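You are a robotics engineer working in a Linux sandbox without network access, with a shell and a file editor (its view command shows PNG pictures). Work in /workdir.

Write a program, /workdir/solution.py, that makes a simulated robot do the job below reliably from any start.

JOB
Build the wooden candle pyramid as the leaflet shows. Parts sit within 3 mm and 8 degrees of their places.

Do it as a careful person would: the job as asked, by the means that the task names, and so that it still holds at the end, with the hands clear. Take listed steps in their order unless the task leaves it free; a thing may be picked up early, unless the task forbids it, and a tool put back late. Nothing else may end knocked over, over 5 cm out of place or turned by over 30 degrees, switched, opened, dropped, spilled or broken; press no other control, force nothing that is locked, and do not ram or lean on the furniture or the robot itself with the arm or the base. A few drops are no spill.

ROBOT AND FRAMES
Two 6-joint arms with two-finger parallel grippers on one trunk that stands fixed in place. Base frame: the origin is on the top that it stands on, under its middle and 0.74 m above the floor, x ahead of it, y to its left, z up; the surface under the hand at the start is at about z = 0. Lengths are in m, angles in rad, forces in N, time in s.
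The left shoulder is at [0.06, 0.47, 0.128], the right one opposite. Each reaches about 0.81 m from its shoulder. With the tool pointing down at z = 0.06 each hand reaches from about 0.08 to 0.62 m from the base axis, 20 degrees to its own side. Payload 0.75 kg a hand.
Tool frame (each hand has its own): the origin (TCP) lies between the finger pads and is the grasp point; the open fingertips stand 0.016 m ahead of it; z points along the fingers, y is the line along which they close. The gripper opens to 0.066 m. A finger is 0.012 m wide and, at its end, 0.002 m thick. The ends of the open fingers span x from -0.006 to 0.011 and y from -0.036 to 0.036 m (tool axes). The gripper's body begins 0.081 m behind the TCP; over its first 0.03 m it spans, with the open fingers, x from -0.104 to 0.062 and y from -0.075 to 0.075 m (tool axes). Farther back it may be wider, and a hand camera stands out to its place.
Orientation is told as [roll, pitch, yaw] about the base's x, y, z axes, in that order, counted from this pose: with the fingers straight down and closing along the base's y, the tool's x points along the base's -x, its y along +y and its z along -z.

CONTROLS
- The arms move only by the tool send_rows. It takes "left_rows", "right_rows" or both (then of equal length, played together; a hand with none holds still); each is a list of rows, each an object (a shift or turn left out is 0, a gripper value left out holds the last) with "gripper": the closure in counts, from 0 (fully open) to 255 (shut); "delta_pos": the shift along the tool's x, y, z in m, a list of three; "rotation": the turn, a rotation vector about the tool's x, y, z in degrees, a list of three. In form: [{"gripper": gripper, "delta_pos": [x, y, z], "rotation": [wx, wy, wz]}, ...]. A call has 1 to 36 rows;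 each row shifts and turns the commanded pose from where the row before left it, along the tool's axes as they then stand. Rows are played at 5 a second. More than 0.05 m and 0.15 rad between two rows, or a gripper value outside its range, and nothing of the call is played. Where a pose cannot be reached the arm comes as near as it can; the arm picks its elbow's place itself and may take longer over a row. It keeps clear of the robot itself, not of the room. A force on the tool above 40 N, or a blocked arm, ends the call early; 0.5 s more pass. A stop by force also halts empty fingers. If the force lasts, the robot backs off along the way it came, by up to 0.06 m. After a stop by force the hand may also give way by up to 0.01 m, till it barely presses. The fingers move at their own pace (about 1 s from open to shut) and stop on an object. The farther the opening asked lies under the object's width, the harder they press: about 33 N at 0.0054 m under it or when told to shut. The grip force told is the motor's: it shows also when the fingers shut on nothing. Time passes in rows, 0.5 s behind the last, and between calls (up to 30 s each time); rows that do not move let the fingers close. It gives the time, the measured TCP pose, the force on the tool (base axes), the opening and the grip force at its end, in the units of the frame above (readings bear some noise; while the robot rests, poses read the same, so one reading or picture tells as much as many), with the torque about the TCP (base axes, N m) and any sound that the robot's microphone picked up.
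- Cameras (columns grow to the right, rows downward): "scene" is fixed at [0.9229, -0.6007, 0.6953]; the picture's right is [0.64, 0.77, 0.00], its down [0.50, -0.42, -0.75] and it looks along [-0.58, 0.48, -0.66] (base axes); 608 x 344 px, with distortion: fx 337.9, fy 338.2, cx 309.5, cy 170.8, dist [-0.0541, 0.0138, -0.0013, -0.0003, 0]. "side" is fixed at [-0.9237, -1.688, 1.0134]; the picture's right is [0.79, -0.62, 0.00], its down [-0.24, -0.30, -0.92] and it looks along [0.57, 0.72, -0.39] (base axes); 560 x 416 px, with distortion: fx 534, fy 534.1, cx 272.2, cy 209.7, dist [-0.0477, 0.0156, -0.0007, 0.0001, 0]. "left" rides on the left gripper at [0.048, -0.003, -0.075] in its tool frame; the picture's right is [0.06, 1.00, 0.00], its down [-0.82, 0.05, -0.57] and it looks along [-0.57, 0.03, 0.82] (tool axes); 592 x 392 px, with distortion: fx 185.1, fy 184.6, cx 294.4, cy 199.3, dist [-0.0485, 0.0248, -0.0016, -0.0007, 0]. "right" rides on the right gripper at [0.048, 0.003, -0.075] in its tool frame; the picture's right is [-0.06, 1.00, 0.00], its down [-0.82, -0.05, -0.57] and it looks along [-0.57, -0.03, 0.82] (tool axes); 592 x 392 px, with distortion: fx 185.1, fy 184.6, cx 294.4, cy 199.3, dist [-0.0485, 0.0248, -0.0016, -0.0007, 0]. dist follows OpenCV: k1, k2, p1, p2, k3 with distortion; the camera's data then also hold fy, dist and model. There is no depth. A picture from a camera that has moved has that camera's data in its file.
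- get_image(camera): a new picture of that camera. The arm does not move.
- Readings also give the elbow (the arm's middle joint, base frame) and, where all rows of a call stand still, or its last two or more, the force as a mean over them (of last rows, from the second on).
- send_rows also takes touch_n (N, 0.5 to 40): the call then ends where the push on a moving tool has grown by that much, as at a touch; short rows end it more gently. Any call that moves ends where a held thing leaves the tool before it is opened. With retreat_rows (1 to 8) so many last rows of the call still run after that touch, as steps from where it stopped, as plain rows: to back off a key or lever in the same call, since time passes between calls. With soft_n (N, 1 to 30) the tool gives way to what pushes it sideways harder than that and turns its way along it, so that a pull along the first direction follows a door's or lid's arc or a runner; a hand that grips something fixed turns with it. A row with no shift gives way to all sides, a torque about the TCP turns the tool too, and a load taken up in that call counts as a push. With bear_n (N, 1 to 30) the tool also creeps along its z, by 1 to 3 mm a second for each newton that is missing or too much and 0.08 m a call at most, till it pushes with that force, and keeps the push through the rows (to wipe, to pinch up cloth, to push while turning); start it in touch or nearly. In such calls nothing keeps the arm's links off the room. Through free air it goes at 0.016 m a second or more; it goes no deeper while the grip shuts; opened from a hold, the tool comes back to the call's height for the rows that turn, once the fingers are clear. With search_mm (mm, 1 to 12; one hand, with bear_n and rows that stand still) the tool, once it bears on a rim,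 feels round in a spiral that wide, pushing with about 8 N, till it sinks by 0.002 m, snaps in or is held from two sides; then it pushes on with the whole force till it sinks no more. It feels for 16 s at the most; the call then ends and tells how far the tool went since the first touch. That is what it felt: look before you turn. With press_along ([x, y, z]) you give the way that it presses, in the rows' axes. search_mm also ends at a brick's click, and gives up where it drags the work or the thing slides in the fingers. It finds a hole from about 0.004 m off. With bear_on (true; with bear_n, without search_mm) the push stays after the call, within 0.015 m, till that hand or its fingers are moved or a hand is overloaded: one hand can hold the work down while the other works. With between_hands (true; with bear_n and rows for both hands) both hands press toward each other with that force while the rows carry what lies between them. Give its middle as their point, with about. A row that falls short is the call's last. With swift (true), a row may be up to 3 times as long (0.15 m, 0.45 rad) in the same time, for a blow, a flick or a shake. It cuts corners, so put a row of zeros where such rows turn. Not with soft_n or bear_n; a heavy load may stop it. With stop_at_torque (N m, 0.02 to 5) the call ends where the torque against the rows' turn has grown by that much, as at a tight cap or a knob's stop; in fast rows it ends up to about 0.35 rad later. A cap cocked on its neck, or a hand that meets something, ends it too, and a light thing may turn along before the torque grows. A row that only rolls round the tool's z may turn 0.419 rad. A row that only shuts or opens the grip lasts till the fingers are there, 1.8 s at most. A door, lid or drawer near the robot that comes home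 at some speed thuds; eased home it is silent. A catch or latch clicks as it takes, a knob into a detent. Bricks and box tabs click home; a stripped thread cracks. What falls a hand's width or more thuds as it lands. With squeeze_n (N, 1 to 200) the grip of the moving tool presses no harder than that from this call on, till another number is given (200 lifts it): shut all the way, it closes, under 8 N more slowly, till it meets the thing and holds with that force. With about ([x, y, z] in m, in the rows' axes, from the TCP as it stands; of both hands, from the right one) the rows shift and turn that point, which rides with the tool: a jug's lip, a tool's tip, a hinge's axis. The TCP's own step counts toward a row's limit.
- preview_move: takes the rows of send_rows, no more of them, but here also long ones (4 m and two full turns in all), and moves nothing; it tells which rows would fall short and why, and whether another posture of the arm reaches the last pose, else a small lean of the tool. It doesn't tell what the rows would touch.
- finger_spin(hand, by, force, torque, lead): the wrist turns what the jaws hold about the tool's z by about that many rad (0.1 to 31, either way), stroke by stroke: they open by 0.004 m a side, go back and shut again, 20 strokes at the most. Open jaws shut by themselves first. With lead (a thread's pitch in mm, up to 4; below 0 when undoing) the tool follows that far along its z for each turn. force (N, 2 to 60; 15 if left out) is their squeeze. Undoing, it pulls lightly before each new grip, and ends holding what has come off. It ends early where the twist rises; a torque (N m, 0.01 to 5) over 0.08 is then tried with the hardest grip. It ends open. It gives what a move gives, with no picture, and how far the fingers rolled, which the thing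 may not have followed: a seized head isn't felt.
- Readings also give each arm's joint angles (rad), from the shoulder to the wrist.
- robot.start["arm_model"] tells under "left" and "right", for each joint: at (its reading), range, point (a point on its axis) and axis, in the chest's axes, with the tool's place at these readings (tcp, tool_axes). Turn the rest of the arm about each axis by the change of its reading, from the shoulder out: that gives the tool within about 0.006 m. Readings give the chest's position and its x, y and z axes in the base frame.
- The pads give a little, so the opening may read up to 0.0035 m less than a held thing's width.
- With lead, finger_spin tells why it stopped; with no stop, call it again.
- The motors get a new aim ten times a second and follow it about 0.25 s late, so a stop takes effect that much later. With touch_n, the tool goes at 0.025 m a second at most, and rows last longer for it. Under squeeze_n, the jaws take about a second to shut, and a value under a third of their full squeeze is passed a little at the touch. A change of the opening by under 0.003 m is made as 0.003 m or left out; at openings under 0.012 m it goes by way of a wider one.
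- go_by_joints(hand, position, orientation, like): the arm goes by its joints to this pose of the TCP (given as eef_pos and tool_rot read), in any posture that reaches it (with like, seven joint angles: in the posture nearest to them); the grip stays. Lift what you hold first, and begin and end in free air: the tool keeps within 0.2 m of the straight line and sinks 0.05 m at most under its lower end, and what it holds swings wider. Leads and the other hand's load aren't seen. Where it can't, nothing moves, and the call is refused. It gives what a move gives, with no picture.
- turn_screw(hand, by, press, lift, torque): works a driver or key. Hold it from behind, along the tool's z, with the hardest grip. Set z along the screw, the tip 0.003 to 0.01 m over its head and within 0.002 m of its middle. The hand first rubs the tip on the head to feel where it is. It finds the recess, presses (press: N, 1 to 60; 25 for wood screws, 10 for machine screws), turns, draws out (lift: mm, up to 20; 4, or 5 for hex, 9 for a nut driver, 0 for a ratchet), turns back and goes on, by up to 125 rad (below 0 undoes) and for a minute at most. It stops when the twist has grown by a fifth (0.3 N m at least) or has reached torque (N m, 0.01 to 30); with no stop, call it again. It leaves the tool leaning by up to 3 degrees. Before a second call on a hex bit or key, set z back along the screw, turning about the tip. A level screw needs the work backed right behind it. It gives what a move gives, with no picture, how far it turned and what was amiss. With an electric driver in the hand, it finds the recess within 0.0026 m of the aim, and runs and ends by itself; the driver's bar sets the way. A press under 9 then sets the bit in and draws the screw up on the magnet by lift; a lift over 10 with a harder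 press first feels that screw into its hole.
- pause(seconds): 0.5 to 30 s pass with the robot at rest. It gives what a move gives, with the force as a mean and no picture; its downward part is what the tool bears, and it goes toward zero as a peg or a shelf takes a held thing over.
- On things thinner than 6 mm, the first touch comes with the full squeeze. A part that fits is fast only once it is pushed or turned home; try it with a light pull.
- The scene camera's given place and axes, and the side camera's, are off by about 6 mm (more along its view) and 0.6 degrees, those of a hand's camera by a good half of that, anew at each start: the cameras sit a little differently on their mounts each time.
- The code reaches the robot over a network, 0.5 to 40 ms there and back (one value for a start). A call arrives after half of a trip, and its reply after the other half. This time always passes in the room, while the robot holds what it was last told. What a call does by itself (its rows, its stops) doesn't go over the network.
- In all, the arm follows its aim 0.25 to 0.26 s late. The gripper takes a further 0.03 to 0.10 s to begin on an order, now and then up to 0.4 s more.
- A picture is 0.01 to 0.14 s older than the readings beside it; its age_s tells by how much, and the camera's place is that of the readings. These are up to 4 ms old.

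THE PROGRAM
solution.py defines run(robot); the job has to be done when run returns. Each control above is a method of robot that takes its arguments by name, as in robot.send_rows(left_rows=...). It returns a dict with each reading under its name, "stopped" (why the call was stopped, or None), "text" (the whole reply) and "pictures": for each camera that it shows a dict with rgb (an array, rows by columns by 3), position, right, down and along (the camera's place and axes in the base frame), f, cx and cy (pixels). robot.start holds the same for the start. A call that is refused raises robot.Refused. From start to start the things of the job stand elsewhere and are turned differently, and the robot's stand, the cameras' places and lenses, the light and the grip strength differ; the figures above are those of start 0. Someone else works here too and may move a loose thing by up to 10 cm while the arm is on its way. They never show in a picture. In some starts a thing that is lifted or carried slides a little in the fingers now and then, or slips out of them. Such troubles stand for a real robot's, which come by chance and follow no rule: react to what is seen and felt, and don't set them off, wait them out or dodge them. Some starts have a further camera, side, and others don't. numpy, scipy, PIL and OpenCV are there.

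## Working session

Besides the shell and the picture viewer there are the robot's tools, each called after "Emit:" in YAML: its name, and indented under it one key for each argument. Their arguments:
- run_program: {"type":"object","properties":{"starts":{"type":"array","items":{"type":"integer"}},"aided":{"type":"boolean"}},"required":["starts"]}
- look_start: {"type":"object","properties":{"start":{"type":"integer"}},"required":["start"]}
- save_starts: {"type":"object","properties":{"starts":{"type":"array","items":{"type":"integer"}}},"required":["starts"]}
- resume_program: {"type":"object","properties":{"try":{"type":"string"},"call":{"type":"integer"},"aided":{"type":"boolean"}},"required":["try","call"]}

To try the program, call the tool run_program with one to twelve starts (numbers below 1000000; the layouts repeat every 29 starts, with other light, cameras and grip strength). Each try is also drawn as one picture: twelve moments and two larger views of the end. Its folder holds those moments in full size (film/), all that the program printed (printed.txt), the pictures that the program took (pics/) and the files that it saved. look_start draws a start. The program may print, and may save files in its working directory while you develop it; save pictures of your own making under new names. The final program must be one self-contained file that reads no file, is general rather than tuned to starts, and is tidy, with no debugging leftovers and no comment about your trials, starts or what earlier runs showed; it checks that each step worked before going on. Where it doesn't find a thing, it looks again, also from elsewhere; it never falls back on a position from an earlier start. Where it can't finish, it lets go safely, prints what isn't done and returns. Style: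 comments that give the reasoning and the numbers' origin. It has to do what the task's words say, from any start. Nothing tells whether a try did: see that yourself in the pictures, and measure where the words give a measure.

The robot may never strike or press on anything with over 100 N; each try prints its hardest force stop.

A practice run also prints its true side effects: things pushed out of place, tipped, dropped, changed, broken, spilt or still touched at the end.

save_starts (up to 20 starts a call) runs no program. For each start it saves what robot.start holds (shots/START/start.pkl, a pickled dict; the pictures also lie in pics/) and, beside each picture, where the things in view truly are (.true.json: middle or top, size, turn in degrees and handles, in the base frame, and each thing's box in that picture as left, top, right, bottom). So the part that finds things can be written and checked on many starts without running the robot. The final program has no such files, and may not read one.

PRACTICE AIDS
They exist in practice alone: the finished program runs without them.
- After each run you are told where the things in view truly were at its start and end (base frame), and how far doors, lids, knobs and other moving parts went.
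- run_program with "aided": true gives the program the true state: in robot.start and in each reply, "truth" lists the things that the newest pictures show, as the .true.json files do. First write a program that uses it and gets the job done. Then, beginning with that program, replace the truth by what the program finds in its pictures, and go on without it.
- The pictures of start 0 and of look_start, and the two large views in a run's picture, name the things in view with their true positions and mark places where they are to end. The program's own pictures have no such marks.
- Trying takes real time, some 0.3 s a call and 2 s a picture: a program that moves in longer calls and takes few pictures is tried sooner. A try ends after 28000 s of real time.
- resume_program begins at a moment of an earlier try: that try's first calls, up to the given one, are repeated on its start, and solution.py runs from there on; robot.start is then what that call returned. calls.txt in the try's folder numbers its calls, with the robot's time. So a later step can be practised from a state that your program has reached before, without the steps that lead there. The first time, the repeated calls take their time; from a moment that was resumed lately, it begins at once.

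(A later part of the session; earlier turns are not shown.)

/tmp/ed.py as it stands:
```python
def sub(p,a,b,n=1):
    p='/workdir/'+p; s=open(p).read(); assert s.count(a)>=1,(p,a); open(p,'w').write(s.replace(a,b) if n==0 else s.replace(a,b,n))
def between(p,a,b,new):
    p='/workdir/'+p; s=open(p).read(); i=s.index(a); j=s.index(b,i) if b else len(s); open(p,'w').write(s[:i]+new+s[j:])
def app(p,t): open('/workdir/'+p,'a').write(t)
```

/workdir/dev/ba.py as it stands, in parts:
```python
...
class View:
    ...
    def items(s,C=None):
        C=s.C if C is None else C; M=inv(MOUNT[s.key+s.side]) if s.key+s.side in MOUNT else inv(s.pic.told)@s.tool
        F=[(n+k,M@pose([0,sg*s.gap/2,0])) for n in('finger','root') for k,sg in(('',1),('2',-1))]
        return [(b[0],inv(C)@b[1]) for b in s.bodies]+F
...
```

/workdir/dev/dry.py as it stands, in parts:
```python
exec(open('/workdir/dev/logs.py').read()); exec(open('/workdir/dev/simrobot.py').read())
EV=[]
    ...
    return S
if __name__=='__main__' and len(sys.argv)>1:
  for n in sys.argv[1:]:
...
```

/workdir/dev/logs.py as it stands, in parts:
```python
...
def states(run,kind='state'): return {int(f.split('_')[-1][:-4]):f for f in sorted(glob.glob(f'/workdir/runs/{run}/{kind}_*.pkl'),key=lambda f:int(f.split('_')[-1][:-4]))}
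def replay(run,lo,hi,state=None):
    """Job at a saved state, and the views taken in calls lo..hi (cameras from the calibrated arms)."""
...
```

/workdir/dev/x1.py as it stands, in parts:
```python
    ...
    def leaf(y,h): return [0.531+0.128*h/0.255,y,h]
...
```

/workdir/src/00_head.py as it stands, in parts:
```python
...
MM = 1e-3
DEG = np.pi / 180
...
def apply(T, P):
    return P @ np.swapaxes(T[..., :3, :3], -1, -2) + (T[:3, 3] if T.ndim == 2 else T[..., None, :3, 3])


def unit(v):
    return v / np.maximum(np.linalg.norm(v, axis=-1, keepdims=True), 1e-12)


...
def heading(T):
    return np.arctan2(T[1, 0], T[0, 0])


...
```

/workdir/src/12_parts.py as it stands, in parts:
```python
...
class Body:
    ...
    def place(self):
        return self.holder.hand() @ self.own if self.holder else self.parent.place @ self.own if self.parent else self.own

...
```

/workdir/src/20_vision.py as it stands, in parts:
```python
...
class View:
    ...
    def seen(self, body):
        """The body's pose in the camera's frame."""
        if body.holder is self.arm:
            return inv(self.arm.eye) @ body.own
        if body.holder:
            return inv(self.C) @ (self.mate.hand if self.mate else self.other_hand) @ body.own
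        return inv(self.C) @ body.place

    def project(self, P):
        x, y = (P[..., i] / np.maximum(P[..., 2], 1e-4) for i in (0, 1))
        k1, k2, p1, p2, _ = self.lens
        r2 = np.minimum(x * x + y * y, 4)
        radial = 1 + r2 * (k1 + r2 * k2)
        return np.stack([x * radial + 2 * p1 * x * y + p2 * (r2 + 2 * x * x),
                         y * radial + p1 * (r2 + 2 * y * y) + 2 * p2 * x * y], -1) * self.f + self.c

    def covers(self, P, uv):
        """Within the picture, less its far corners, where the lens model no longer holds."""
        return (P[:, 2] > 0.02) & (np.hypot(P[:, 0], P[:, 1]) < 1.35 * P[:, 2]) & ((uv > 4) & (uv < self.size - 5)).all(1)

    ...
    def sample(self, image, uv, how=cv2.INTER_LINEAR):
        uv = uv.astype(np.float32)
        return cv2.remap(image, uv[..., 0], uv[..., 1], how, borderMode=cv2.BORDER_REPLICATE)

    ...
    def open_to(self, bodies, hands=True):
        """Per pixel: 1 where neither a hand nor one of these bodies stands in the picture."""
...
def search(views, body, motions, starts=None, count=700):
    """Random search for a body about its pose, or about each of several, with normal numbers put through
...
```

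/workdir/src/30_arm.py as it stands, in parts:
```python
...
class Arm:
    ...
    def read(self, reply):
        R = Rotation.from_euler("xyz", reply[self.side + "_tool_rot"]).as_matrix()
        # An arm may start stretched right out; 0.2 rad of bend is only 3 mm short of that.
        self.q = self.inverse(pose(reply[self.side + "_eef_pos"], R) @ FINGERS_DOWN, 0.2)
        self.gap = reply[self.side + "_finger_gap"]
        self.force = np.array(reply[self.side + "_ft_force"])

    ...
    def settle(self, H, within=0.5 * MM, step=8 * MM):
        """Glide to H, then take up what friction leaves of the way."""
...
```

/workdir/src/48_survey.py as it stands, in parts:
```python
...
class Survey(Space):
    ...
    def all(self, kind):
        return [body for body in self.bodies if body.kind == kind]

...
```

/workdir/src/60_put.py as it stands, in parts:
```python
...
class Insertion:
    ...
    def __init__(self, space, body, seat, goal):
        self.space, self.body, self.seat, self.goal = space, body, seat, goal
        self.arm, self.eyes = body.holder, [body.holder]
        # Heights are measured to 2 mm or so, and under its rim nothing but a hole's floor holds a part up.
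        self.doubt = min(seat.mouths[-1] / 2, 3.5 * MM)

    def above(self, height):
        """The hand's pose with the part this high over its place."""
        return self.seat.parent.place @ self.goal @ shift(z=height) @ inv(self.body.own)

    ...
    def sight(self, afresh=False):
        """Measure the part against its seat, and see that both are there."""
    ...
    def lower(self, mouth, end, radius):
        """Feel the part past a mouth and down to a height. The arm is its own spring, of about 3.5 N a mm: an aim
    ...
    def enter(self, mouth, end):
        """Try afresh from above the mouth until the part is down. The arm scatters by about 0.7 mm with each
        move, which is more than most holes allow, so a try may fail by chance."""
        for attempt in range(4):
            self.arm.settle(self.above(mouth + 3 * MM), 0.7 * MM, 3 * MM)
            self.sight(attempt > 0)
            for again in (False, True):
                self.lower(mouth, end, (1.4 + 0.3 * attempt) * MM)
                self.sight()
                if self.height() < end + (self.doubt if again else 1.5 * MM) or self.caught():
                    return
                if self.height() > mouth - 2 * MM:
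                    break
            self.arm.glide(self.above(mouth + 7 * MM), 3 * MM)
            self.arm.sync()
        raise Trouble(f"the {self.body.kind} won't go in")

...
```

```bash
cd /workdir && ./show 040_start134 'pick|insert|grip|sight|down|wigg|TROUBLE|SEATED' 170 360 600 | cut -c1-175 | head -75
```

```text
366  grip candle 0.616 47.5 [2.0 -0.1 -4.1 0.7 -23.1 2.3]
368  insert candle left 0.757 [-1.1 0.4 1.4 0.0 1.3 -0.6]
370  grip candle 0.665 47.3 [0.1 -0.1 -0.4 -3.6 -0.2 -0.7]
374  sight bas 0.52/328 can 0.49/80 offset [-0.0 -0.8 21.3 -3.2 -1.3 -4.0] grip [-0.6 -0.2 -1.6 -3.2 -4.6 -0.4] parent [-0.9 -0.5 -0.3 4.0 2.0 -2.1]
377  sight bas 0.53/331 can 0.48/76 offset [-0.8 -0.3 15.1 -3.6 18.3 -1.8] grip [-0.5 -0.2 1.2 -2.9 16.2 0.1] parent [-0.3 -0.1 0.1 0.6 1.3 0.9]
378  down 8.5 [-0.1 0.4 10.0 2.0 1.5 -3.4] [-1.8 3.7 -0.5]
379  down 7.53 [-0.6 -0.0 8.0 1.5 2.5 3.9] [0.7 1.4 -0.2]
380  down 3.01 [-0.6 0.1 4.0 1.6 3.6 0.4] [0.4 0.1 4.2]
381  down -1.02 [-1.7 0.9 4.0 5.5 7.7 0.5] [-0.5 2.9 10.1]
382  wiggled [-1.5 0.9 4.3 5.7 5.7 -1.6] [2.9 -4.3 1.4]
383  down -0.74 [-2.1 1.0 4.0 5.6 8.7 -1.5] [-0.2 0.9 10.4]
384  wiggled [-1.8 0.5 4.2 6.2 10.7 2.7] [1.2 -1.8 -1.4]
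386  sight bas 0.50/337 can 0.41/67 offset [-1.5 0.1 4.1 0.7 3.5 2.7] grip [0.3 -0.4 0.2 -6.4 -7.5 -0.4] parent [0.0 0.0 0.3 0.6 -0.6 -0.4]
387  down -1.06 [-2.3 0.3 3.3 2.5 9.2 2.6] [1.3 -2.8 12.6]
388  wiggled [-1.8 0.1 3.5 2.4 9.2 2.6] [3.9 -6.0 2.6]
389  down -1.46 [-2.1 0.3 3.4 4.4 10.3 2.6] [0.8 1.3 7.9]
390  wiggled [-1.7 0.0 3.6 2.5 8.2 2.5] [3.1 -4.7 0.9]
392  sight bas 0.50/338 can 0.45/64 offset [-1.6 -0.1 3.9 1.0 6.7 3.8] grip [0.1 -0.1 0.1 -1.7 -2.4 -0.1] parent [0.0 0.1 -0.1 0.8 0.3 -1.4]
399  sight bas 0.52/330 can 0.50/75 offset [-0.4 -0.0 15.6 0.6 -1.3 -3.6] grip [0.9 -0.0 0.9 -0.7 -6.8 0.1] parent [0.1 -0.1 -0.1 -0.1 0.4 0.0]
400  down 8.5 [-1.1 0.3 9.9 2.1 3.9 -2.7] [1.8 -2.4 1.3]
401  down 4.94 [-0.6 -0.1 4.9 2.1 2.0 -2.1] [-1.4 2.2 -0.7]
402  down -0.132 [-1.7 0.5 4.6 4.8 7.1 -1.0] [-0.7 0.8 11.7]
403  wiggled [-1.8 0.4 4.7 3.5 8.1 2.1] [3.3 -3.4 4.9]
404  down -0.338 [-2.1 0.7 4.5 5.5 9.1 2.1] [2.2 -2.9 14.3]
405  wiggled [-1.5 0.4 4.6 3.8 6.1 -0.0] [2.1 -4.5 4.7]
407  sight bas 0.51/341 can 0.44/69 offset [-1.2 0.1 4.5 4.7 1.4 0.5] grip [0.2 0.1 -0.1 1.4 -3.9 -0.1] parent [-0.1 -0.3 -0.1 -0.9 -0.0 -0.6]
408  down -0.577 [-1.9 0.4 4.2 7.4 6.2 1.9] [-0.2 1.5 9.4]
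409  wiggled [-1.7 0.2 4.3 5.0 11.1 1.3] [3.3 -3.0 1.5]
410  down -0.664 [-1.8 0.3 4.2 4.9 11.1 3.3] [1.5 -0.2 7.6]
411  wiggled [-1.6 0.2 4.4 3.8 11.1 3.3] [1.2 0.1 0.8]
413  sight bas 0.51/344 can 0.46/71 offset [-1.2 0.1 4.2 3.1 1.5 3.2] grip [0.3 0.0 -0.1 0.9 -8.6 -0.3] parent [-0.1 -0.1 0.0 -1.7 1.0 -0.2]
420  sight bas 0.51/335 can 0.53/76 offset [-0.2 -0.0 15.3 -0.8 2.1 -1.1] grip [0.1 0.0 0.3 0.3 1.1 0.2] parent [0.1 0.5 -0.1 0.2 -0.8 1.3]
421  down 8.5 [-0.9 0.3 9.1 2.6 5.6 0.9] [0.4 1.7 -0.7]
422  down 4.15 [-1.0 0.4 4.6 -0.5 2.6 0.3] [1.7 -2.4 3.0]
423  down -0.413 [-1.9 0.8 4.4 4.4 7.7 0.4] [0.8 0.3 9.6]
424  wiggled [-1.6 0.7 4.6 4.3 9.7 0.5] [3.7 -3.7 1.0]
425  down -0.433 [-1.6 0.7 4.4 4.3 9.8 0.5] [0.0 -0.7 8.5]
426  wiggled [-1.3 0.5 4.6 2.4 4.6 2.3] [2.4 -5.2 3.3]
428  sight bas 0.51/343 can 0.46/70 offset [-1.4 0.2 4.2 2.4 3.6 2.6] grip [-0.2 -0.0 -0.3 -0.2 -0.7 -0.1] parent [-0.2 -0.2 0.0 -0.3 -0.3 -0.4]
429  down -0.893 [-1.8 0.4 3.9 4.9 8.6 2.6] [-0.2 1.3 9.9]
430  wiggled [-1.5 0.2 4.0 -0.4 8.4 3.8] [3.1 -4.7 2.9]
431  down -0.991 [-1.8 0.5 3.8 3.7 8.5 4.6] [-0.4 0.1 8.5]
432  wiggled [-1.5 0.1 4.0 4.2 6.6 -1.4] [2.4 -4.4 2.7]
434  sight bas 0.51/346 can 0.48/68 offset [-1.5 -0.2 3.7 2.7 4.8 -0.7] grip [0.0 -0.0 -0.1 -0.4 -1.8 -0.1] parent [-0.1 -0.1 0.1 -0.5 0.9 -0.8]
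440  sight bas 0.52/336 can 0.50/78 offset [-0.3 -0.2 14.8 1.0 5.6 0.3] grip [0.2 0.1 0.5 0.9 0.9 0.2] parent [-0.0 -0.1 -0.1 2.0 -0.6 0.3]
441  down 8.5 [-0.5 -0.4 9.4 0.1 1.6 0.7] [0.500 0.400 0.200]
442  down 4.41 [-0.4 -0.6 5.3 -0.2 3.7 1.3] [-1.7 4.4 -4.0]
443  down 0.262 [-1.4 -0.1 4.2 1.6 7.8 1.5] [-1.0 2.0 7.6]
444  wiggled [-1.2 -0.0 4.2 3.6 6.8 3.4] [3.8 -4.7 5.5]
445  down -0.785 [-1.7 0.1 4.2 3.7 8.9 0.5] [0.1 2.1 8.2]
446  wiggled [-1.4 -0.0 4.2 1.8 6.8 -0.6] [3.5 -5.2 5.5]
447  down -0.789 [-2.0 0.2 4.0 3.5 10.9 0.6] [-0.8 1.6 8.4]
448  wiggled [-1.7 -0.0 4.2 1.8 4.8 1.3] [3.1 -4.7 1.7]
450  sight bas 0.51/343 can 0.47/70 offset [-1.1 0.1 4.3 -1.1 -6.4 0.4] grip [0.6 -0.2 -0.0 -2.3 -12.4 -0.4] parent [0.2 0.1 0.1 0.7 1.2 0.5]
451  down -0.803 [-1.3 0.2 4.1 9.0 8.0 -0.3] [1.0 -2.2 7.0]
452  wiggled [-1.3 -0.0 4.2 5.0 6.9 -1.1] [1.9 -4.7 1.6]
453  down -0.835 [-1.8 0.1 4.0 4.9 8.9 -1.1] [-0.2 1.0 7.6]
454  wiggled [-1.6 -0.1 4.1 5.0 8.9 -2.0] [2.8 -4.2 1.4]
456  sight bas 0.52/349 can 0.46/69 offset [-1.5 -0.1 4.0 6.3 4.0 -1.6] grip [0.0 0.1 -0.1 1.4 -3.5 -0.1] parent [0.0 -0.1 -0.1 -1.2 -0.6 -0.6]
459  TROUBLE the candle won't go in
462  insert candle left 0.855 [-1.1 -0.1 2.0 0.0 1.1 -0.1]
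464  grip candle 0.638 50.5 [0.6 -0.2 0.4 5.1 43.4 -1.1]
468  sight bas 0.53/490 can 0.59/79 offset [-0.8 -0.1 22.2 -1.5 -1.8 -2.1] grip [-0.0 0.0 -0.1 -0.5 -0.2 0.2] parent [0.5 -0.4 -0.4 -5.2 0.7 1.5]
473  sight bas 0.54/494 can 0.61/76 offset [-1.2 -0.1 15.5 -0.6 5.3 1.8] grip [0.0 0.0 0.1 -0.6 -0.1 0.2] parent [-0.1 0.1 -0.0 0.2 0.9 -0.4]
474  down 8.5 [-5.8 -0.2 15.0 -2.6 24.3 1.5] [0.0 -0.4 15.1]
475  wiggled [-1.6 -0.3 14.6 -2.1 8.3 2.9] [2.3 -2.0 1.1]
476  down 8.5 [-0.4 0.1 7.5 -0.2 5.5 -1.5] [-0.4 0.8 0.1]
477  down 2.51 [-0.4 -0.1 2.9 -0.6 5.5 -0.9] [-1.0 1.6 4.7]
478  down -1.5 [-2.4 0.1 2.9 -0.8 12.5 -0.6] [0.2 1.0 14.8]
479  wiggled [-2.3 -0.0 3.0 2.3 8.6 3.8] [2.0 -5.2 5.0]
481  sight bas 0.54/503 can 0.52/72 offset [0.1 -0.2 4.6 0.4 -30.4 3.0] grip [2.3 -0.2 1.6 -2.8 -38.6 -0.6] parent [0.1 -0.1 -0.0 -0.4 -0.8 0.2]
482  down -0.512 [-2.1 -0.2 4.1 1.9 15.7 0.5] [-0.1 -0.7 10.7]
483  wiggled [-2.3 -0.1 4.2 2.0 11.6 2.3] [1.5 -3.1 6.2]
484  down -0.812 [-3.8 0.2 3.7 2.0 18.8 -2.4] [0.2 -0.1 16.0]
485  wiggled [-2.5 -0.3 4.0 -0.1 16.7 -1.1] [1.3 -2.7 2.4]
```

```bash
cd /workdir && ./show 040_start134 'pick|insert|grip|sight|TROUBLE|SEATED|track' 170 545 600 | cut -c1-175 | head -20;  ./show 040_start134 'pick|track|at grasp|shut' 170 350 366; ls runs/040_start134/fits | awk -F_ '$1>355 && $1<480' | tr '\n' ' '; ./show 040_start129 '.' 150 852 866
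```

```text
546  sight bas 0.50/507 can 0.56/87 offset [0.1 -0.0 3.6 0.8 -9.0 1.3] grip [1.3 0.0 0.5 0.4 -17.7 -0.0] parent [-0.0 0.1 -0.0 1.1 0.3 -0.3]
549  TROUBLE the candle won't go in
552  insert candle left 1.01 [-0.9 -0.2 2.3 -0.4 0.8 1.1]
554  grip candle 0.628 73 [0.1 0.0 0.9 5.1 41.4 -2.2]
558  sight bas 0.50/549 can 0.56/100 offset [-0.6 -1.9 20.4 1.5 -10.9 -10.8] grip [-0.5 0.0 -0.8 3.0 -11.6 -1.5] parent [-0.4 1.1 0.2 0.5 1.8 8.0]
561  sight bas 0.49/532 can 0.60/99 offset [-0.0 -0.1 13.9 3.1 -13.0 -2.4] grip [-0.1 0.0 -0.3 2.3 -10.2 -1.3] parent [0.0 0.2 0.1 -0.0 -0.4 -1.0]
569  sight bas 0.48/517 can 0.54/77 offset [-0.4 -0.4 1.1 1.1 -5.8 1.9] grip [0.8 0.3 0.3 4.1 -12.9 0.5] parent [-0.2 -0.2 -0.1 -0.0 -0.0 0.7]
574  sight bas 0.49/515 can 0.49/88 offset [0.0 -0.3 1.2 -3.7 15.9 1.8] grip [0.3 0.1 -0.2 -4.7 21.8 -0.0] parent [0.1 0.1 0.1 -0.7 0.2 -1.1]
574  SEATED candle [0.0 -0.3 1.2 -3.7 15.9 1.8]
574  pick candle left 0 [0.0 0.0 54.5] 13.4
578  track candle 1 0.52 37.2 [-0.3 0.6 -0.6 -8.0 -2.2 -0.5] 0.000127
582  track candle 2 0.508 40.4 [0.4 0.2 0.5 2.6 -0.8 0.1] -0.000135
590  grip candle 0.482 45.3 [0.6 0.0 -1.3 5.1 8.0 -0.0]
592  insert candle left 0.804 [-1.1 0.4 1.4 0.0 1.3 -0.6]
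594  grip candle 0.544 47 [0.5 -0.0 -1.0 -0.7 -9.0 -0.0]
598  sight bas 0.51/334 can 0.51/84 offset [-1.3 -0.5 21.0 2.5 -3.1 2.0] grip [-0.5 -0.2 -1.3 -5.2 -6.0 -0.2] parent [-0.5 0.4 0.3 5.4 -3.1 -0.2]
350  pick candle left 0 [0.0 0.0 54.5] 13.4
354  track candle 1 0.558 38.3 [-1.5 -1.6 0.4 9.5 3.8 1.8] -0.00288
358  track candle 2 0.548 40.4 [0.3 0.7 -0.2 -3.4 -0.6 -1.2] -0.000418
362  at grasp [0.3 0.1 0.4 -1.6 2.8 -2.6]
363  shut 12.6 13.4
358_109.jpg 358_110.jpg 366_111.jpg 366_112.jpg 370_113.jpg 370_114.jpg 374_115.jpg 374_116.jpg 377_117.jpg 386_118.jpg 392_119.jpg 399_120.jpg 399_121.jpg 407_122.jpg 413_123.jpg 420_124.jpg 420_125.jpg 428_126.jpg 434_127.jpg 440_128.jpg 440_129.jpg 450_130.jpg 456_131.jpg 464_132.jpg 464_133.jpg 468_134.jpg 468_135.jpg 473_136.jpg 852  track vane 2 0.799 120 [0.3 0.0 -0.2 -9.0 -3.1 -1.7] -0.0987
858  at grasp [0.5 1.2 -0.7 -4.1 1.3 -3.8]
859  shut 13.2 14
862  TROUBLE the right hand is held up
862  down! vane
```

```bash
cd /workdir && ./pic 0.9 040_134:366 040_134:377 040_134:386 040_134:464
```

```text
(no output)
```

View /workdir/v/a.png

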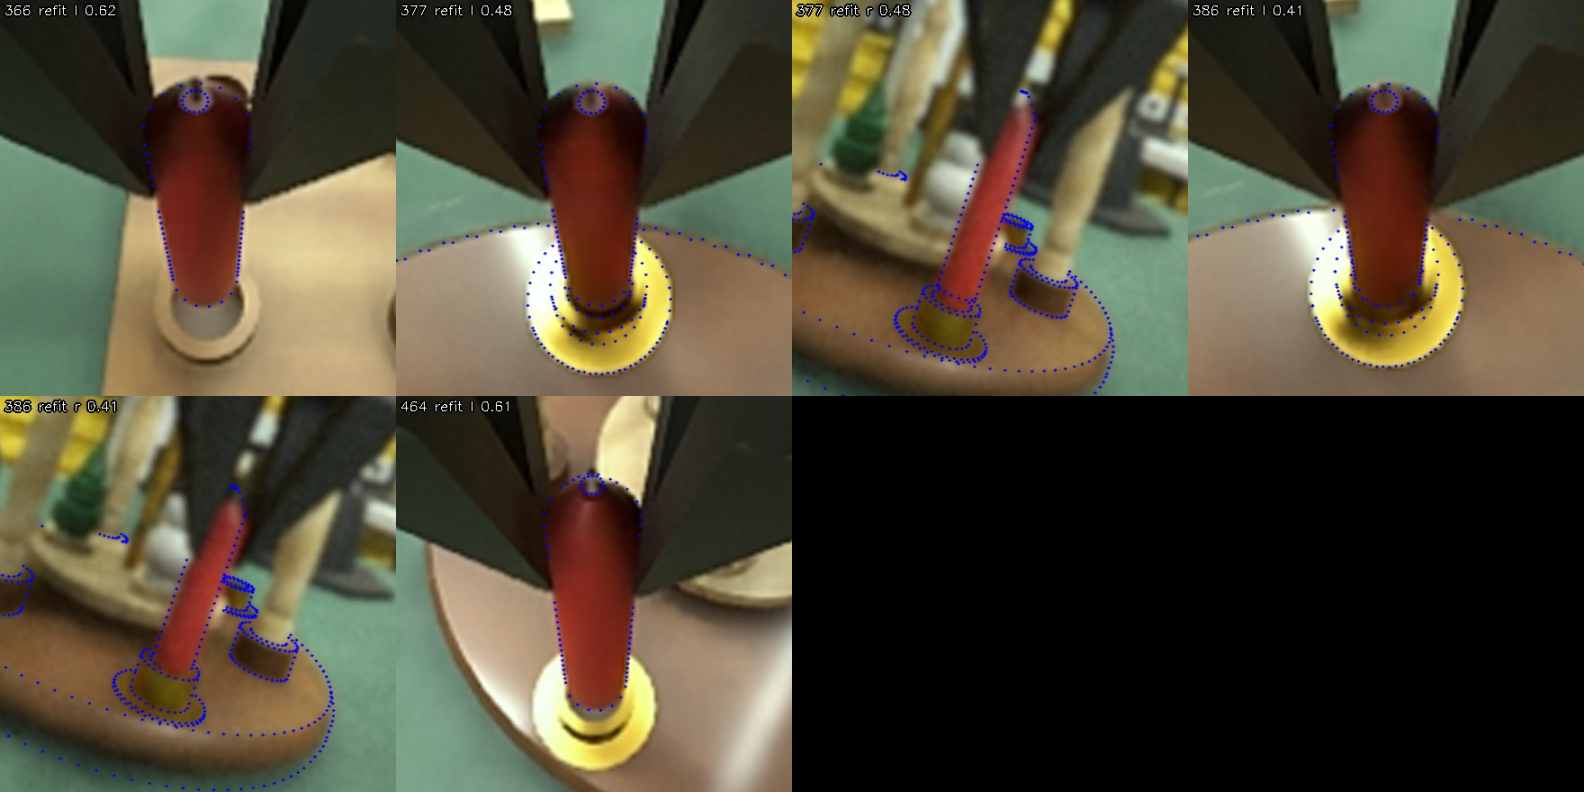

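```bash
cd /workdir && cat > /tmp/t20.py <<'E'
import glob,re,sys,numpy as np,collections
H=collections.defaultdict(list); A=collections.defaultdict(list); N=collections.defaultdict(list); G=collections.defaultdict(list)
for b in sys.argv[1:]:
  for f in sorted(glob.glob(f'/workdir/runs/{b}_*/notes.txt')):
    s=[];n=0;first=False
    for l in open(f):
        w=l.split()
        if len(w)<3: continue
        if w[2]=='shut': first=True
        if w[2]=='grip' and first:
            first=False; v=[float(x) for x in re.search(r'\[(.*?)\]',l).group(1).split()]; G[w[3]].append(v)
        if w[2]=='insert': s=[]
        if w[2]=='sight': s.append([float(x) for x in re.search(r'offset \[(.*?)\]',l).group(1).split()])
        if w[2]=='SEATED' and len(s)>1: H[w[3]].append(s[-2][2]); A[w[3]].append(s[-1][2]); N[w[3]].append(len(s))
for k in H:
    print('%-9s n=%3d held %s | free %s | sights %.1f max %d | grip z %s'%(k,len(H[k]),np.percentile(H[k],[0,5,50,95,100]).round(1),np.percentile(A[k],[0,5,50,95,100]).round(1),np.mean(N[k]),max(N[k]),np.percentile(np.array(G[k])[:,2],[0,5,50,95,100]).round(1)))
E
python /tmp/t20.py 030 031 034 040
```

```text
turntable n= 39 held [-0.3 -0.3  0.   0.6  0.7] | free [-0.3 -0.3 -0.1  0.   0.1] | sights 4.1 max 6 | grip z [-1.  -0.8 -0.1  1.3 16.3]
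snowman   n= 38 held [-0.8 -0.6 -0.3  0.5  0.6] | free [-0.6 -0.5 -0.3  0.   0.1] | sights 4.1 max 6 | grip z [-1.6 -1.1  0.2  1.2  2.2]
bell      n= 38 held [-1.1 -0.7 -0.3  0.6  1. ] | free [-0.7 -0.7 -0.3 -0.1 -0.1] | sights 4.1 max 6 | grip z [-1.5 -1.4 -0.2  0.7  5.4]
tree      n= 38 held [-0.3 -0.2  0.2  0.6  0.6] | free [-0.3 -0.2  0.   0.4  0.5] | sights 4.0 max 4 | grip z [-2.2 -0.9 -0.3  0.6  0.9]
pillar    n=114 held [-0.8 -0.3  0.1  0.5  1.1] | free [-0.7 -0.2  0.1  0.4  1.6] | sights 4.2 max 10 | grip z [-3.3 -1.4 -0.2  1.3  2.8]
candle    n=115 held [-1.3 -0.8 -0.3  1.1  2.2] | free [-1.3 -0.9 -0.3  1.2  3.7] | sights 4.2 max 6 | grip z [-4.1 -2.5 -1.4 -0.1  3. ]
yoke      n= 38 held [-0.3 -0.1  0.2  0.7  0.8] | free [-0.2 -0.   0.1  0.3  0.4] | sights 6.2 max 8 | grip z [-1.  -0.5 -0.1  0.6  1.2]
hub       n= 38 held [-0.2  0.1  0.3  0.8  1.1] | free [-0.2 -0.   0.4  0.7  1.1] | sights 4.0 max 4 | grip z [-1.2 -0.9 -0.4  0.2 11.1]
vane      n=220 held [-0.5 -0.2  0.2  0.7  1.3] | free [-0.6 -0.   0.3  0.7  1.1] | sights 4.1 max 6 | grip z [-6.1 -1.4 -0.2  1.2  5.3]
star      n= 35 held [-0.8 -0.6 -0.3  0.6  2.3] | free [-0.6 -0.6 -0.4 -0.   0.2] | sights 4.0 max 5 | grip z [-0.9 -0.7  0.   1.   1.1]
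```

```bash
cd /workdir && awk '$3=="find" && $4=="vane" && $5>0.75 || $3=="closer" || $3=="TROUBLE" || $3=="found"' runs/040_start127/notes.txt | awk '{printf "%s %s %s %s %s | ", $1,$3=="find"?"":$3,$5,$6,$7} END {print ""}' | cut -c1-3000; tail -12 runs/040_start127/notes.txt | cut -c1-160
```

```text
90 closer [0.730 0.533 0.013] | 100 closer [0.246 -0.457 0.024] | 100  1.35 [0.102 -0.311 | 100  1.53 [0.177 -0.107 | 100  1.26 [0.363 -0.592 | 100  0.828 [0.396 -0.644 | 100  1.08 [0.344 -0.446 | 100  1.05 [0.102 -0.311 | 100  0.905 [0.740 0.491 | 100  0.923 [0.740 0.464 | 100  1.01 [0.731 0.537 | 108 closer [0.362 -0.412 0.013] | 108  1.21 [0.340 -0.446 | 108  0.777 [0.447 -0.293 | 108  1.01 [0.586 -0.372 | 116 closer [0.116 -0.274 0.012] | 116  0.774 [0.235 -0.483 | 125 closer [0.733 0.497 0.016] | 167  0.961 [0.447 -0.292 | 167  0.918 [0.740 0.504 | 175 closer [0.485 -0.282 0.013] | 175  1.02 [0.587 -0.370 | 175  0.857 [0.707 -0.306 | 176 closer [0.731 0.465 0.017] | 214  0.807 [0.027 0.035 | 214  0.766 [0.719 0.445 | 214  0.852 [0.586 -0.369 | 214  0.905 [0.386 -0.334 | 222 closer [0.399 -0.371 0.025] | 222  0.904 [0.590 -0.369 | 222  0.783 [0.385 -0.302 | 222  0.789 [0.394 -0.402 | 230 closer [0.599 -0.407 0.013] | 230  0.803 [0.587 -0.368 | 273  0.947 [0.589 -0.368 | 273  0.865 [0.447 -0.290 | 281 closer [0.485 -0.281 0.012] | 281  0.948 [0.716 -0.390 | 281  0.851 [0.719 -0.293 | 281 TROUBLE all parts are | 364  1.4 [0.102 -0.311 | 364  1.42 [0.178 -0.107 | 364  1.36 [0.342 -0.447 | 364  1.33 [0.363 -0.592 | 364  1.34 [0.359 -0.586 | 364  0.77 [0.395 -0.478 | 364  0.904 [0.743 0.499 | 364  0.902 [0.742 0.458 | 372 closer [0.379 -0.628 0.012] | 372  0.983 [0.408 -0.484 | 374 closer [0.733 0.461 0.018] | 416  0.942 [0.743 0.531 | 416  1.19 [0.721 0.417 | 416 closer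 [0.734 0.492 0.016] | 454  0.866 [0.386 -0.334 | 462 closer [0.400 -0.372 0.024] | 462  1.06 [0.589 -0.371 | 462  0.849 [0.449 -0.293 | 505  1.23 [0.717 0.394 | 505  1.05 [0.447 -0.292 | 505  0.991 [0.589 -0.371 | 546 TROUBLE tree is not | 1064 TROUBLE vane is not | 1158 TROUBLE vane is not | 1213  0.897 [0.588 -0.371 | 1221 closer [0.601 -0.408 0.013] | 1221  1.08 [0.589 -0.370 | 1221  1.19 [0.448 -0.292 | 1221 found 2 [0.448 -0.292 | 
1356  794 grip vane 0.535 65.5 [-0.1 0.2 0.1 6.9 -2.1 -6.0]
1360  795 sight hub 0.65/215 bas 0.53/54 van 0.41/159 offset [1.0 -1.0 30.3 -4.3 -1.4 9.1] grip [1.5 0.0 1.1 -4.5 3.8 1.3] parent [-0.4 -0.7 0.1 -2.9 -0.2 -4.1]
1365  795 sight hub 0.68/193 bas 0.52/62 van 0.49/153 offset [1.0 -0.4 20.9 -6.8 -2.3 1.4] grip [0.1 0.0 0.1 -1.8 0.6 0.2] parent [-0.1 -0.1 -0.1 -1.7 -0.2 0.4]
1366  795 down 15.5 [0.8 0.6 13.6 3.7 -6.8 3.2] [0.8 -1.4 -1.1]
1367  795 down 8.62 [0.3 0.1 6.8 1.9 -4.9 1.3] [0.6 -0.9 -1.8]
1368  795 down 1.84 [0.3 -0.5 0.3 0.1 -1.0 2.4] [0.2 -3.3 0.2]
1370  795 sight hub 0.67/191 bas 0.46/65 van 0.48/136 offset [0.2 -0.1 0.7 3.6 -19.7 11.5] grip [0.1 -0.0 -0.0 0.6 -1.0 0.4] parent [0.5 0.4 -0.1 2.9 -17.7 -8.8
1375  795 sight hub 0.69/227 bas 0.52/91 van 0.57/195 offset [0.3 -0.2 0.1 2.3 31.8 -1.2] grip [0.0 0.1 -0.6 -0.6 50.9 -13.4] parent [-0.3 -0.3 0.3 0.8 -0.1 3.3
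1375  795 SEATED vane [0.3 -0.2 0.1 2.3 31.8 -1.2]
1375  795 CHECKPOINT 15
1375  802 pick vane right 117 [61.9 -6.8 4.4] 2.6
1377  802 TIMEOUT
```

```bash
cd /workdir && cat > /tmp/e.py <<'E'
exec(open('/tmp/ed.py').read())
sub('src/60_put.py','''        self.arm, self.eyes = body.holder, [body.holder]
        # Heights are measured to 2 mm or so, and under its rim nothing but a hole's floor holds a part up.
        self.doubt = min(seat.mouths[-1] / 2, 3.5 * MM)
''','''        self.arm, self.eyes, self.attempt = body.holder, [body.holder], 0

    @property
    def doubt(self):
        """How high a part may seem to stop and yet be down. Heights are mostly measured to 2 mm, and under its rim
        nothing but a hole's floor holds a part up; the more often it stops there, the surer that is."""
        return min(self.seat.mouths[-1] / 2, (3.5 + self.attempt) * MM)
''')
sub('src/60_put.py','''        for attempt in range(4):
            self.arm.settle(self.above(mouth + 3 * MM), 0.7 * MM, 3 * MM)
            self.sight(attempt > 0)
            for again in (False, True):
                self.lower(mouth, end, (1.4 + 0.3 * attempt) * MM)
''','''        for attempt in range(4):
            self.attempt = attempt
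            self.arm.settle(self.above(mouth + 3 * MM), 0.7 * MM, 3 * MM)
            self.sight(attempt > 0)
            for again in (False, True):
                self.lower(mouth, end, (1.4 + 0.3 * attempt) * MM)
''')
E
python /tmp/e.py; cat > /tmp/leaf.py <<'E'
exec(open('/workdir/dev/logs.py').read())
def rect(run,ppm=2.2):
    S,V=replay(run,0,82); L=S.all('leaflet')[0]
    u,v=np.meshgrid(np.arange(210,-210,-1/ppm),np.arange(302,0,-1/ppm))
    P=np.stack([v*144/302,u,v*265.5/302],-1).reshape(-1,3)*MM
    best=np.zeros(len(P)); out=np.zeros((len(P),3),np.uint8); n=L.place[:3,:3]@unit(np.array([-265.5,0,144]))
    for w in V:
        Q=apply(w.seen(L),P); uv=w.project(Q); ok=w.covers(Q,uv)
        m=w.open_to([]); ok&=w.sample(m,uv.reshape(u.shape+(2,))).ravel()>0
        d=w.C[:3,3]-apply(L.place,P); far=np.linalg.norm(d,axis=1); q=ok*(d@n)/far/far**2/(Q[:,2]/far)**2
        im=w.sample(w.image*0.85,uv.reshape(u.shape+(2,)),cv2.INTER_CUBIC).reshape(-1,3)
        k=q>best; out[k]=np.clip(im[k],0,255); best[k]=q[k]
    return out.reshape(u.shape+(3,))[:,:,::-1]
if __name__=='__main__' and len(sys.argv)>1:
    cv2.imwrite('/workdir/v/a.png',rect(sys.argv[1],3))
E
python /tmp/leaf.py 040_start130; ls *.png v/*.png | head -30
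```

```text
v/a.png
v/a1.png
v/a5.png
v/b.png
v/r0.png
v/r1.png
v/r2.png
v/r3.png
v/s0_left.png
v/s0_right.png
v/s0_scene.png
v/s0_side.png
v/scenes0.png
v/scenes12.png
v/scenes18.png
v/scenes6.pngls: cannot access '*.png': No such file or directory
```

View /workdir/v/a.png

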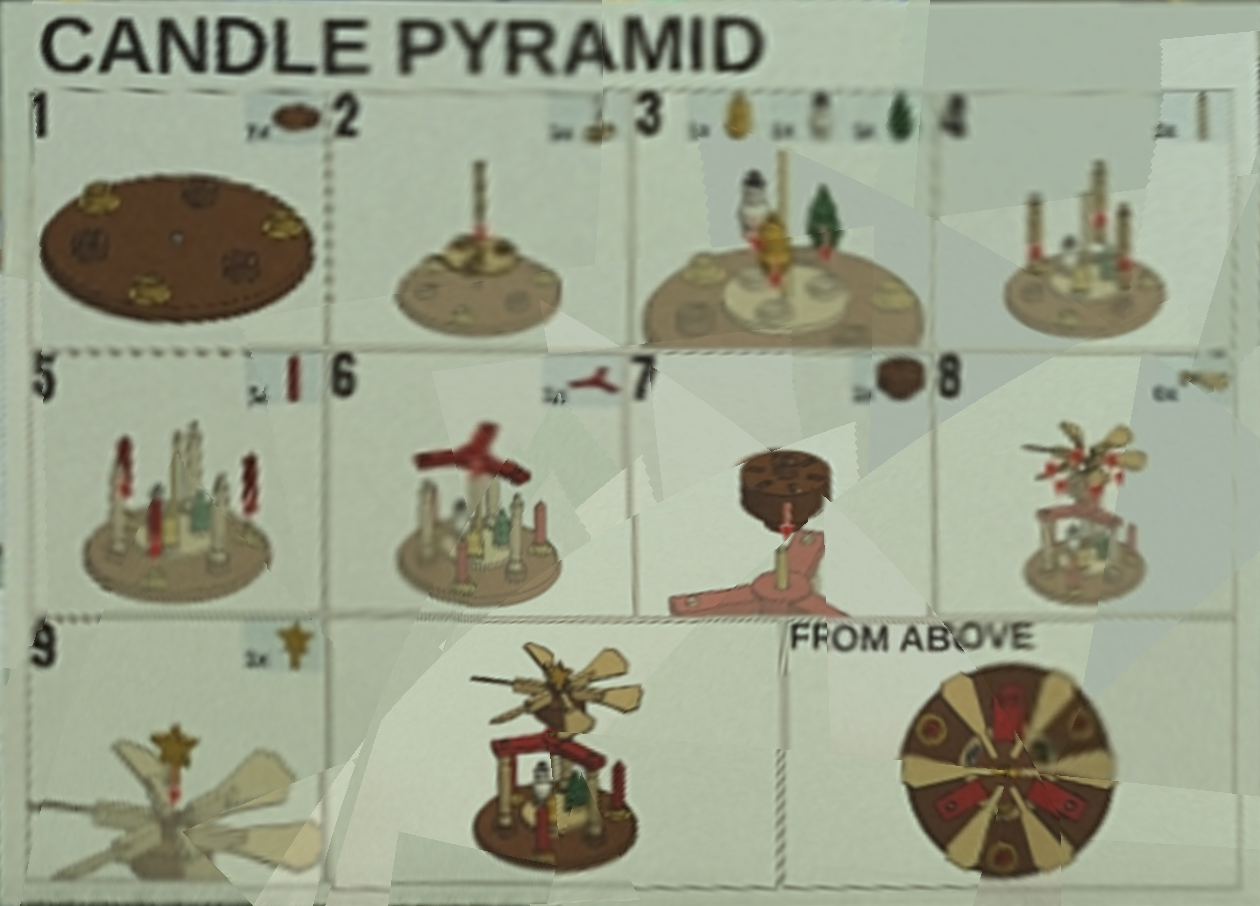

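```bash
cd /workdir && cat > /tmp/leaf2.py <<'E'
import sys; sys.argv=sys.argv[:1]
exec(open('/tmp/leaf.py').read())
seen={}
for d in sorted(glob.glob('/workdir/runs/0[234]*_start*'),reverse=True):
    run=d.split('/')[-1]; s=int(run.split('start')[1])
    if s%29 in seen or s==127 or run[:3] not in('029','030','031','034','040') or not states(run): continue
    try: im=rect(run,1.6)[40:190,330:510].copy()
    except Exception as e: print(run,e); continue
    cv2.putText(im,str(s),(2,140),0,0.5,(255,0,0),1); seen[s%29]=im
ims=[seen[k] for k in sorted(seen)]; print(len(ims))
while len(ims)%8: ims.append(ims[0]*0)
cv2.imwrite('/workdir/v/a.png',np.vstack([np.hstack(ims[i:i+8]) for i in range(0,len(ims),8)]))
E
time python /tmp/leaf2.py
```

```text
29
real	1m14.547s
user	1m11.539s
sys	0m0.874s
```

View /workdir/v/a.png

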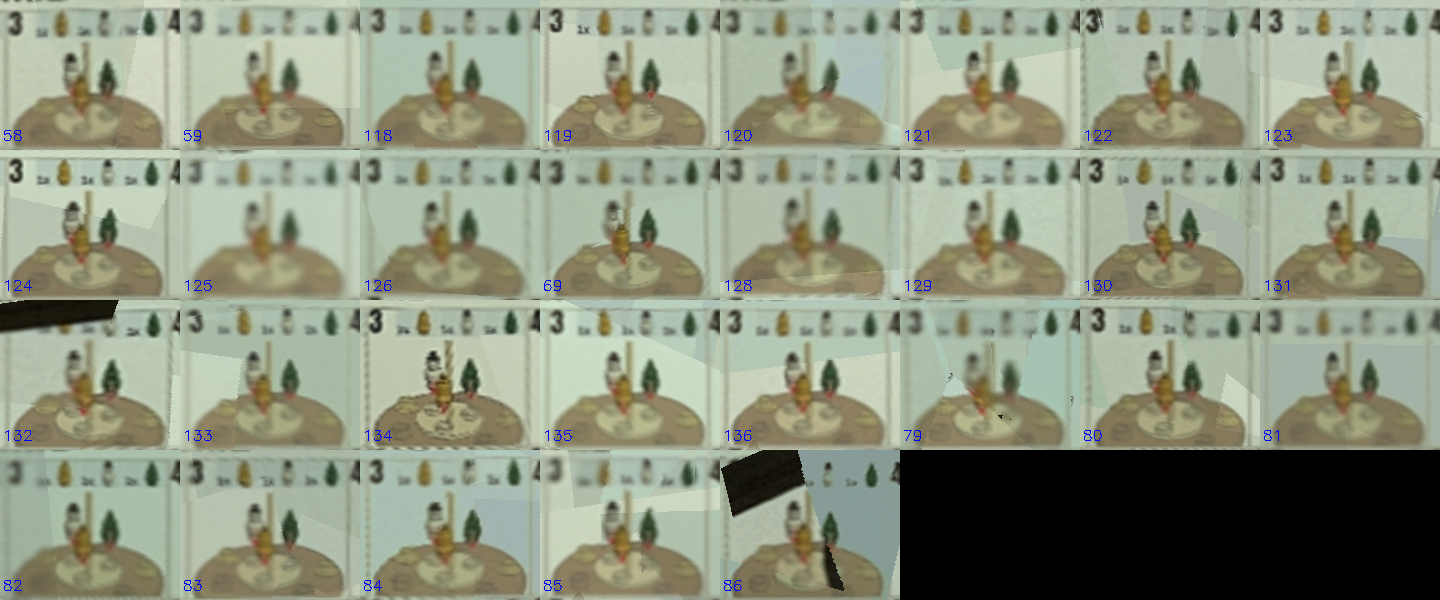

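View /workdir/runs/040_start130/film.png

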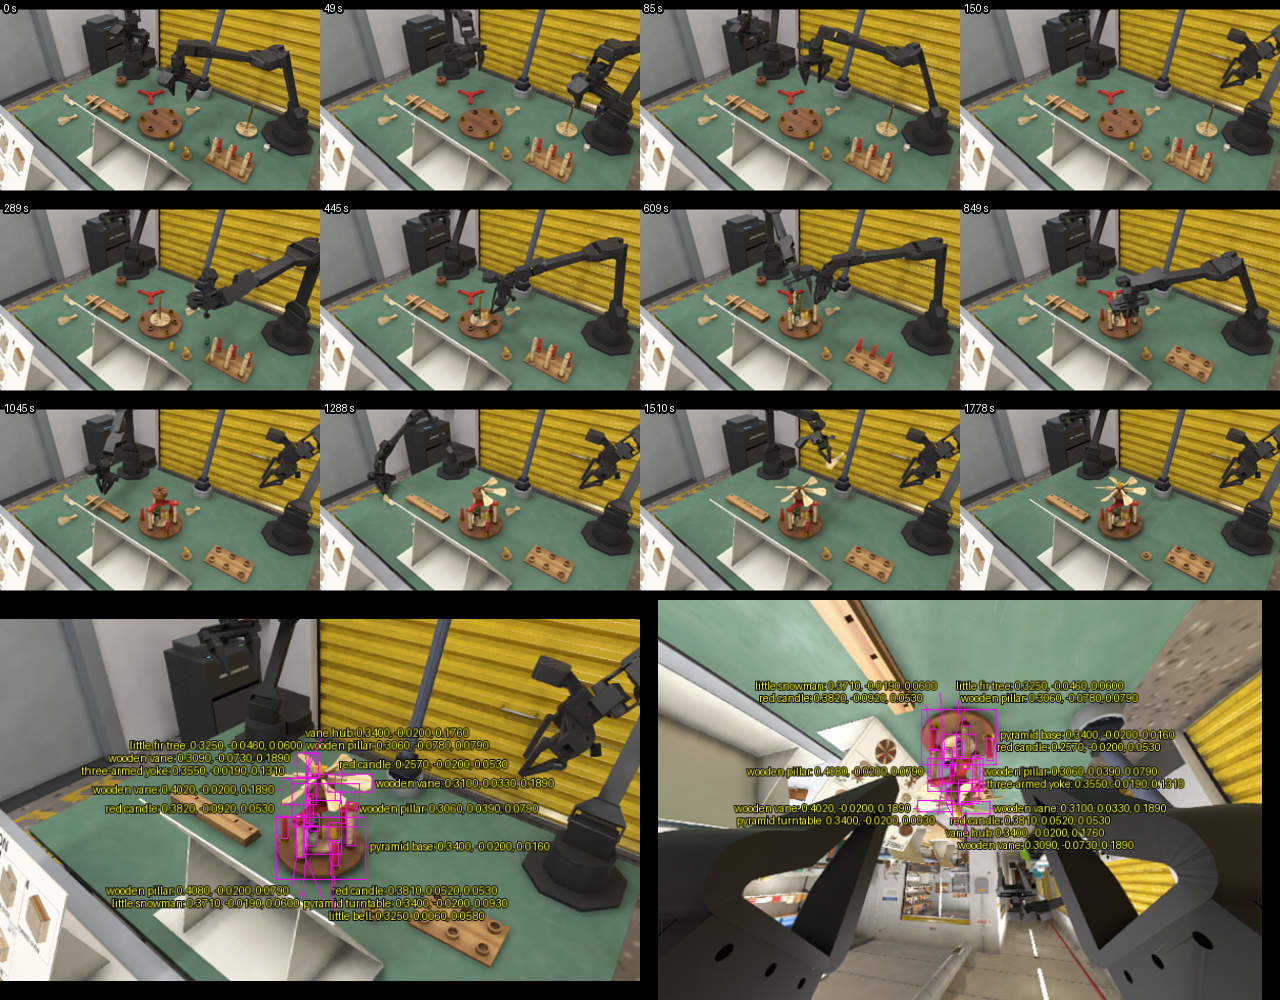

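```bash
cd /workdir && python -c "
import json
d=json.load(open('shots/1000/pics/000_scene.true.json'))
L=d if isinstance(d,list) else d.get('things',d)
print(type(d), list(d.keys()) if isinstance(d,dict) else '')
for t in L[:3]+L[7:9]: print(t)
print(set(k for t in L for k in t))"; ls runs/040_start130/film; ls NOTES* notes* 2>/dev/null
```

```text
<class 'dict'> ['time_s', 'things']
{'name': 'pyramid base', 'centre': [0.34, -0.02, 0.016], 'size': [0.206, 0.206, 0.031], 'yaw': -90.0, 'tilt': 0, 'foot_top_z': [0.0, 0.031], 'box': [297, 147, 364, 207]}
{'name': 'wooden pillar', 'centre': [0.377, 0.391, 0.069], 'size': [0.016, 0.016, 0.122], 'yaw': -88.0, 'tilt': 0, 'foot_top_z': [0.008, 0.13], 'box': [457, 139, 474, 162]}
{'name': 'red candle', 'centre': [0.318, 0.389, 0.043], 'size': [0.014, 0.014, 0.07], 'yaw': -88.0, 'tilt': 0, 'foot_top_z': [0.008, 0.078], 'box': [450, 133, 460, 145]}
{'name': 'pyramid turntable', 'centre': [0.135, 0.311, 0.075], 'size': [0.092, 0.092, 0.15], 'yaw': 104.0, 'tilt': 0, 'foot_top_z': [0.0, 0.15], 'box': [400, 78, 423, 118]}
{'name': 'little fir tree', 'centre': [0.313, 0.211, 0.026], 'size': [0.024, 0.024, 0.052], 'yaw': -40.0, 'tilt': 0, 'foot_top_z': [0.0, 0.052], 'box': [395, 147, 404, 159]}
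{'box', 'yaw', 'centre', 'tilt', 'name', 'foot_top_z', 'size'}
00_0s.png
01_49s.png
02_85s.png
03_150s.png
04_289s.png
05_445s.png
06_609s.png
07_849s.png
08_1045s.png
09_1288s.png
10_1510s.png
11_1778s.png
```

```bash
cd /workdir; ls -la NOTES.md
```

```text
-rw-r--r-- 1 agent agent 1692 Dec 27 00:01 NOTES.md
```

```bash
cd /workdir && cat > /tmp/t21.py <<'E'
exec(open('/workdir/dev/logs.py').read())
T={128:(-149,-26),129:(-157,24),130:(-149,60),131:(-141,-22),132:(70,69),133:(79,-55),134:(73,-43),135:(78,175),136:(-141,56)}
for s,(a,h) in T.items():
    run=f'040_start{s}'; out=[];hub=[]
    for n,f in states(run).items():
        st=pickle.load(open(f,'rb')); B=st['bodies']
        def place(i): return (place(B[i][2]) if B[i][2] is not None else np.eye(4))@B[i][1]
        k={b[0]:i for i,b in enumerate(B)}; done=sum(b[4]['seated'] for b in B)
        if done in(1,2,3,4,11,12,19): out.append('%d:%.0f'%(done,(heading(place(k['turntable']))/DEG-(a-90)+60)%120-60))
        if done>=12: hub.append('%.1f'%((heading(place(k['hub']))/DEG-h+30)%60-30))
    print(s,'turntable-final',*out,'| hub-final',*hub)
E
python /tmp/t21.py; grep -h " turn " runs/040_start13[256]/notes.txt | head -5;  cat dev/x8.py
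```

```text
128 turntable-final 1:-1 2:0 3:-1 4:0 11:0 12:0 19:0 | hub-final -2.7 -2.4 -3.0 -0.4 -1.2 0.4 1.1 0.7
129 turntable-final 1:-1 2:-1 3:-0 4:0 11:0 12:1 19:1 | hub-final 29.4 30.0 29.3 28.5 28.7 -0.8 -0.1 -0.1
130 turntable-final 1:-1 2:0 3:-0 4:0 11:0 12:1 19:0 | hub-final 1.3 1.2 0.2 -0.5 -0.2 -0.2 0.5 0.4
131 turntable-final 1:-2 2:-1 3:-1 4:0 11:0 12:0 19:0 | hub-final 1.0 0.9 1.1 1.9 0.8 2.1 0.3 0.2
132 turntable-final 1:1 2:1 3:1 4:0 11:0 12:0 19:0 | hub-final 1.1 -0.1 1.3 1.1 2.0 -0.0 0.0 0.2
133 turntable-final 1:2 2:1 3:1 4:1 11:1 12:1 19:1 | hub-final -0.1 0.0 0.2 0.2 0.1 -0.8 1.4 0.8
134 turntable-final 1:0 2:-1 3:-0 4:-1 11:0 12:-0 19:-0 | hub-final -4.4 -1.6 -0.0 0.4 0.9 0.8 0.6 0.5
135 turntable-final 1:-0 2:-1 3:1 4:1 11:1 12:1 19:1 | hub-final -6.0 -5.5 -3.6 -2.1 0.5 -1.1 -0.4 -0.2
136 turntable-final 1:-2 2:0 3:1 4:0 11:0 12:-0 19:-0 | hub-final 28.0 29.1 -29.6 -29.9 -29.7 0.6 1.0 0.7
787  146 turn hub -60 right 1.37
722  129 turn hub 60 left 1.48
866  152 turn hub 60 left 1.47
828  153 turn hub 90 left 1.99

def run(robot):
    try:
        robot, S, cfg = begin(robot)
        LIMIT[0] = sum(b.seated for b in S.bodies) + cfg['steps']
        if cfg.get('lost'):
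            b = S.all(cfg['lost'])[0]; S.seek(b)
        S.build(); note('BUILT'); S.finish()
    except Done: pass
    except Exception:
        note('CRASH', traceback.format_exc()[-900:]); print(traceback.format_exc()[-60:])
    finish(REC[0])
```

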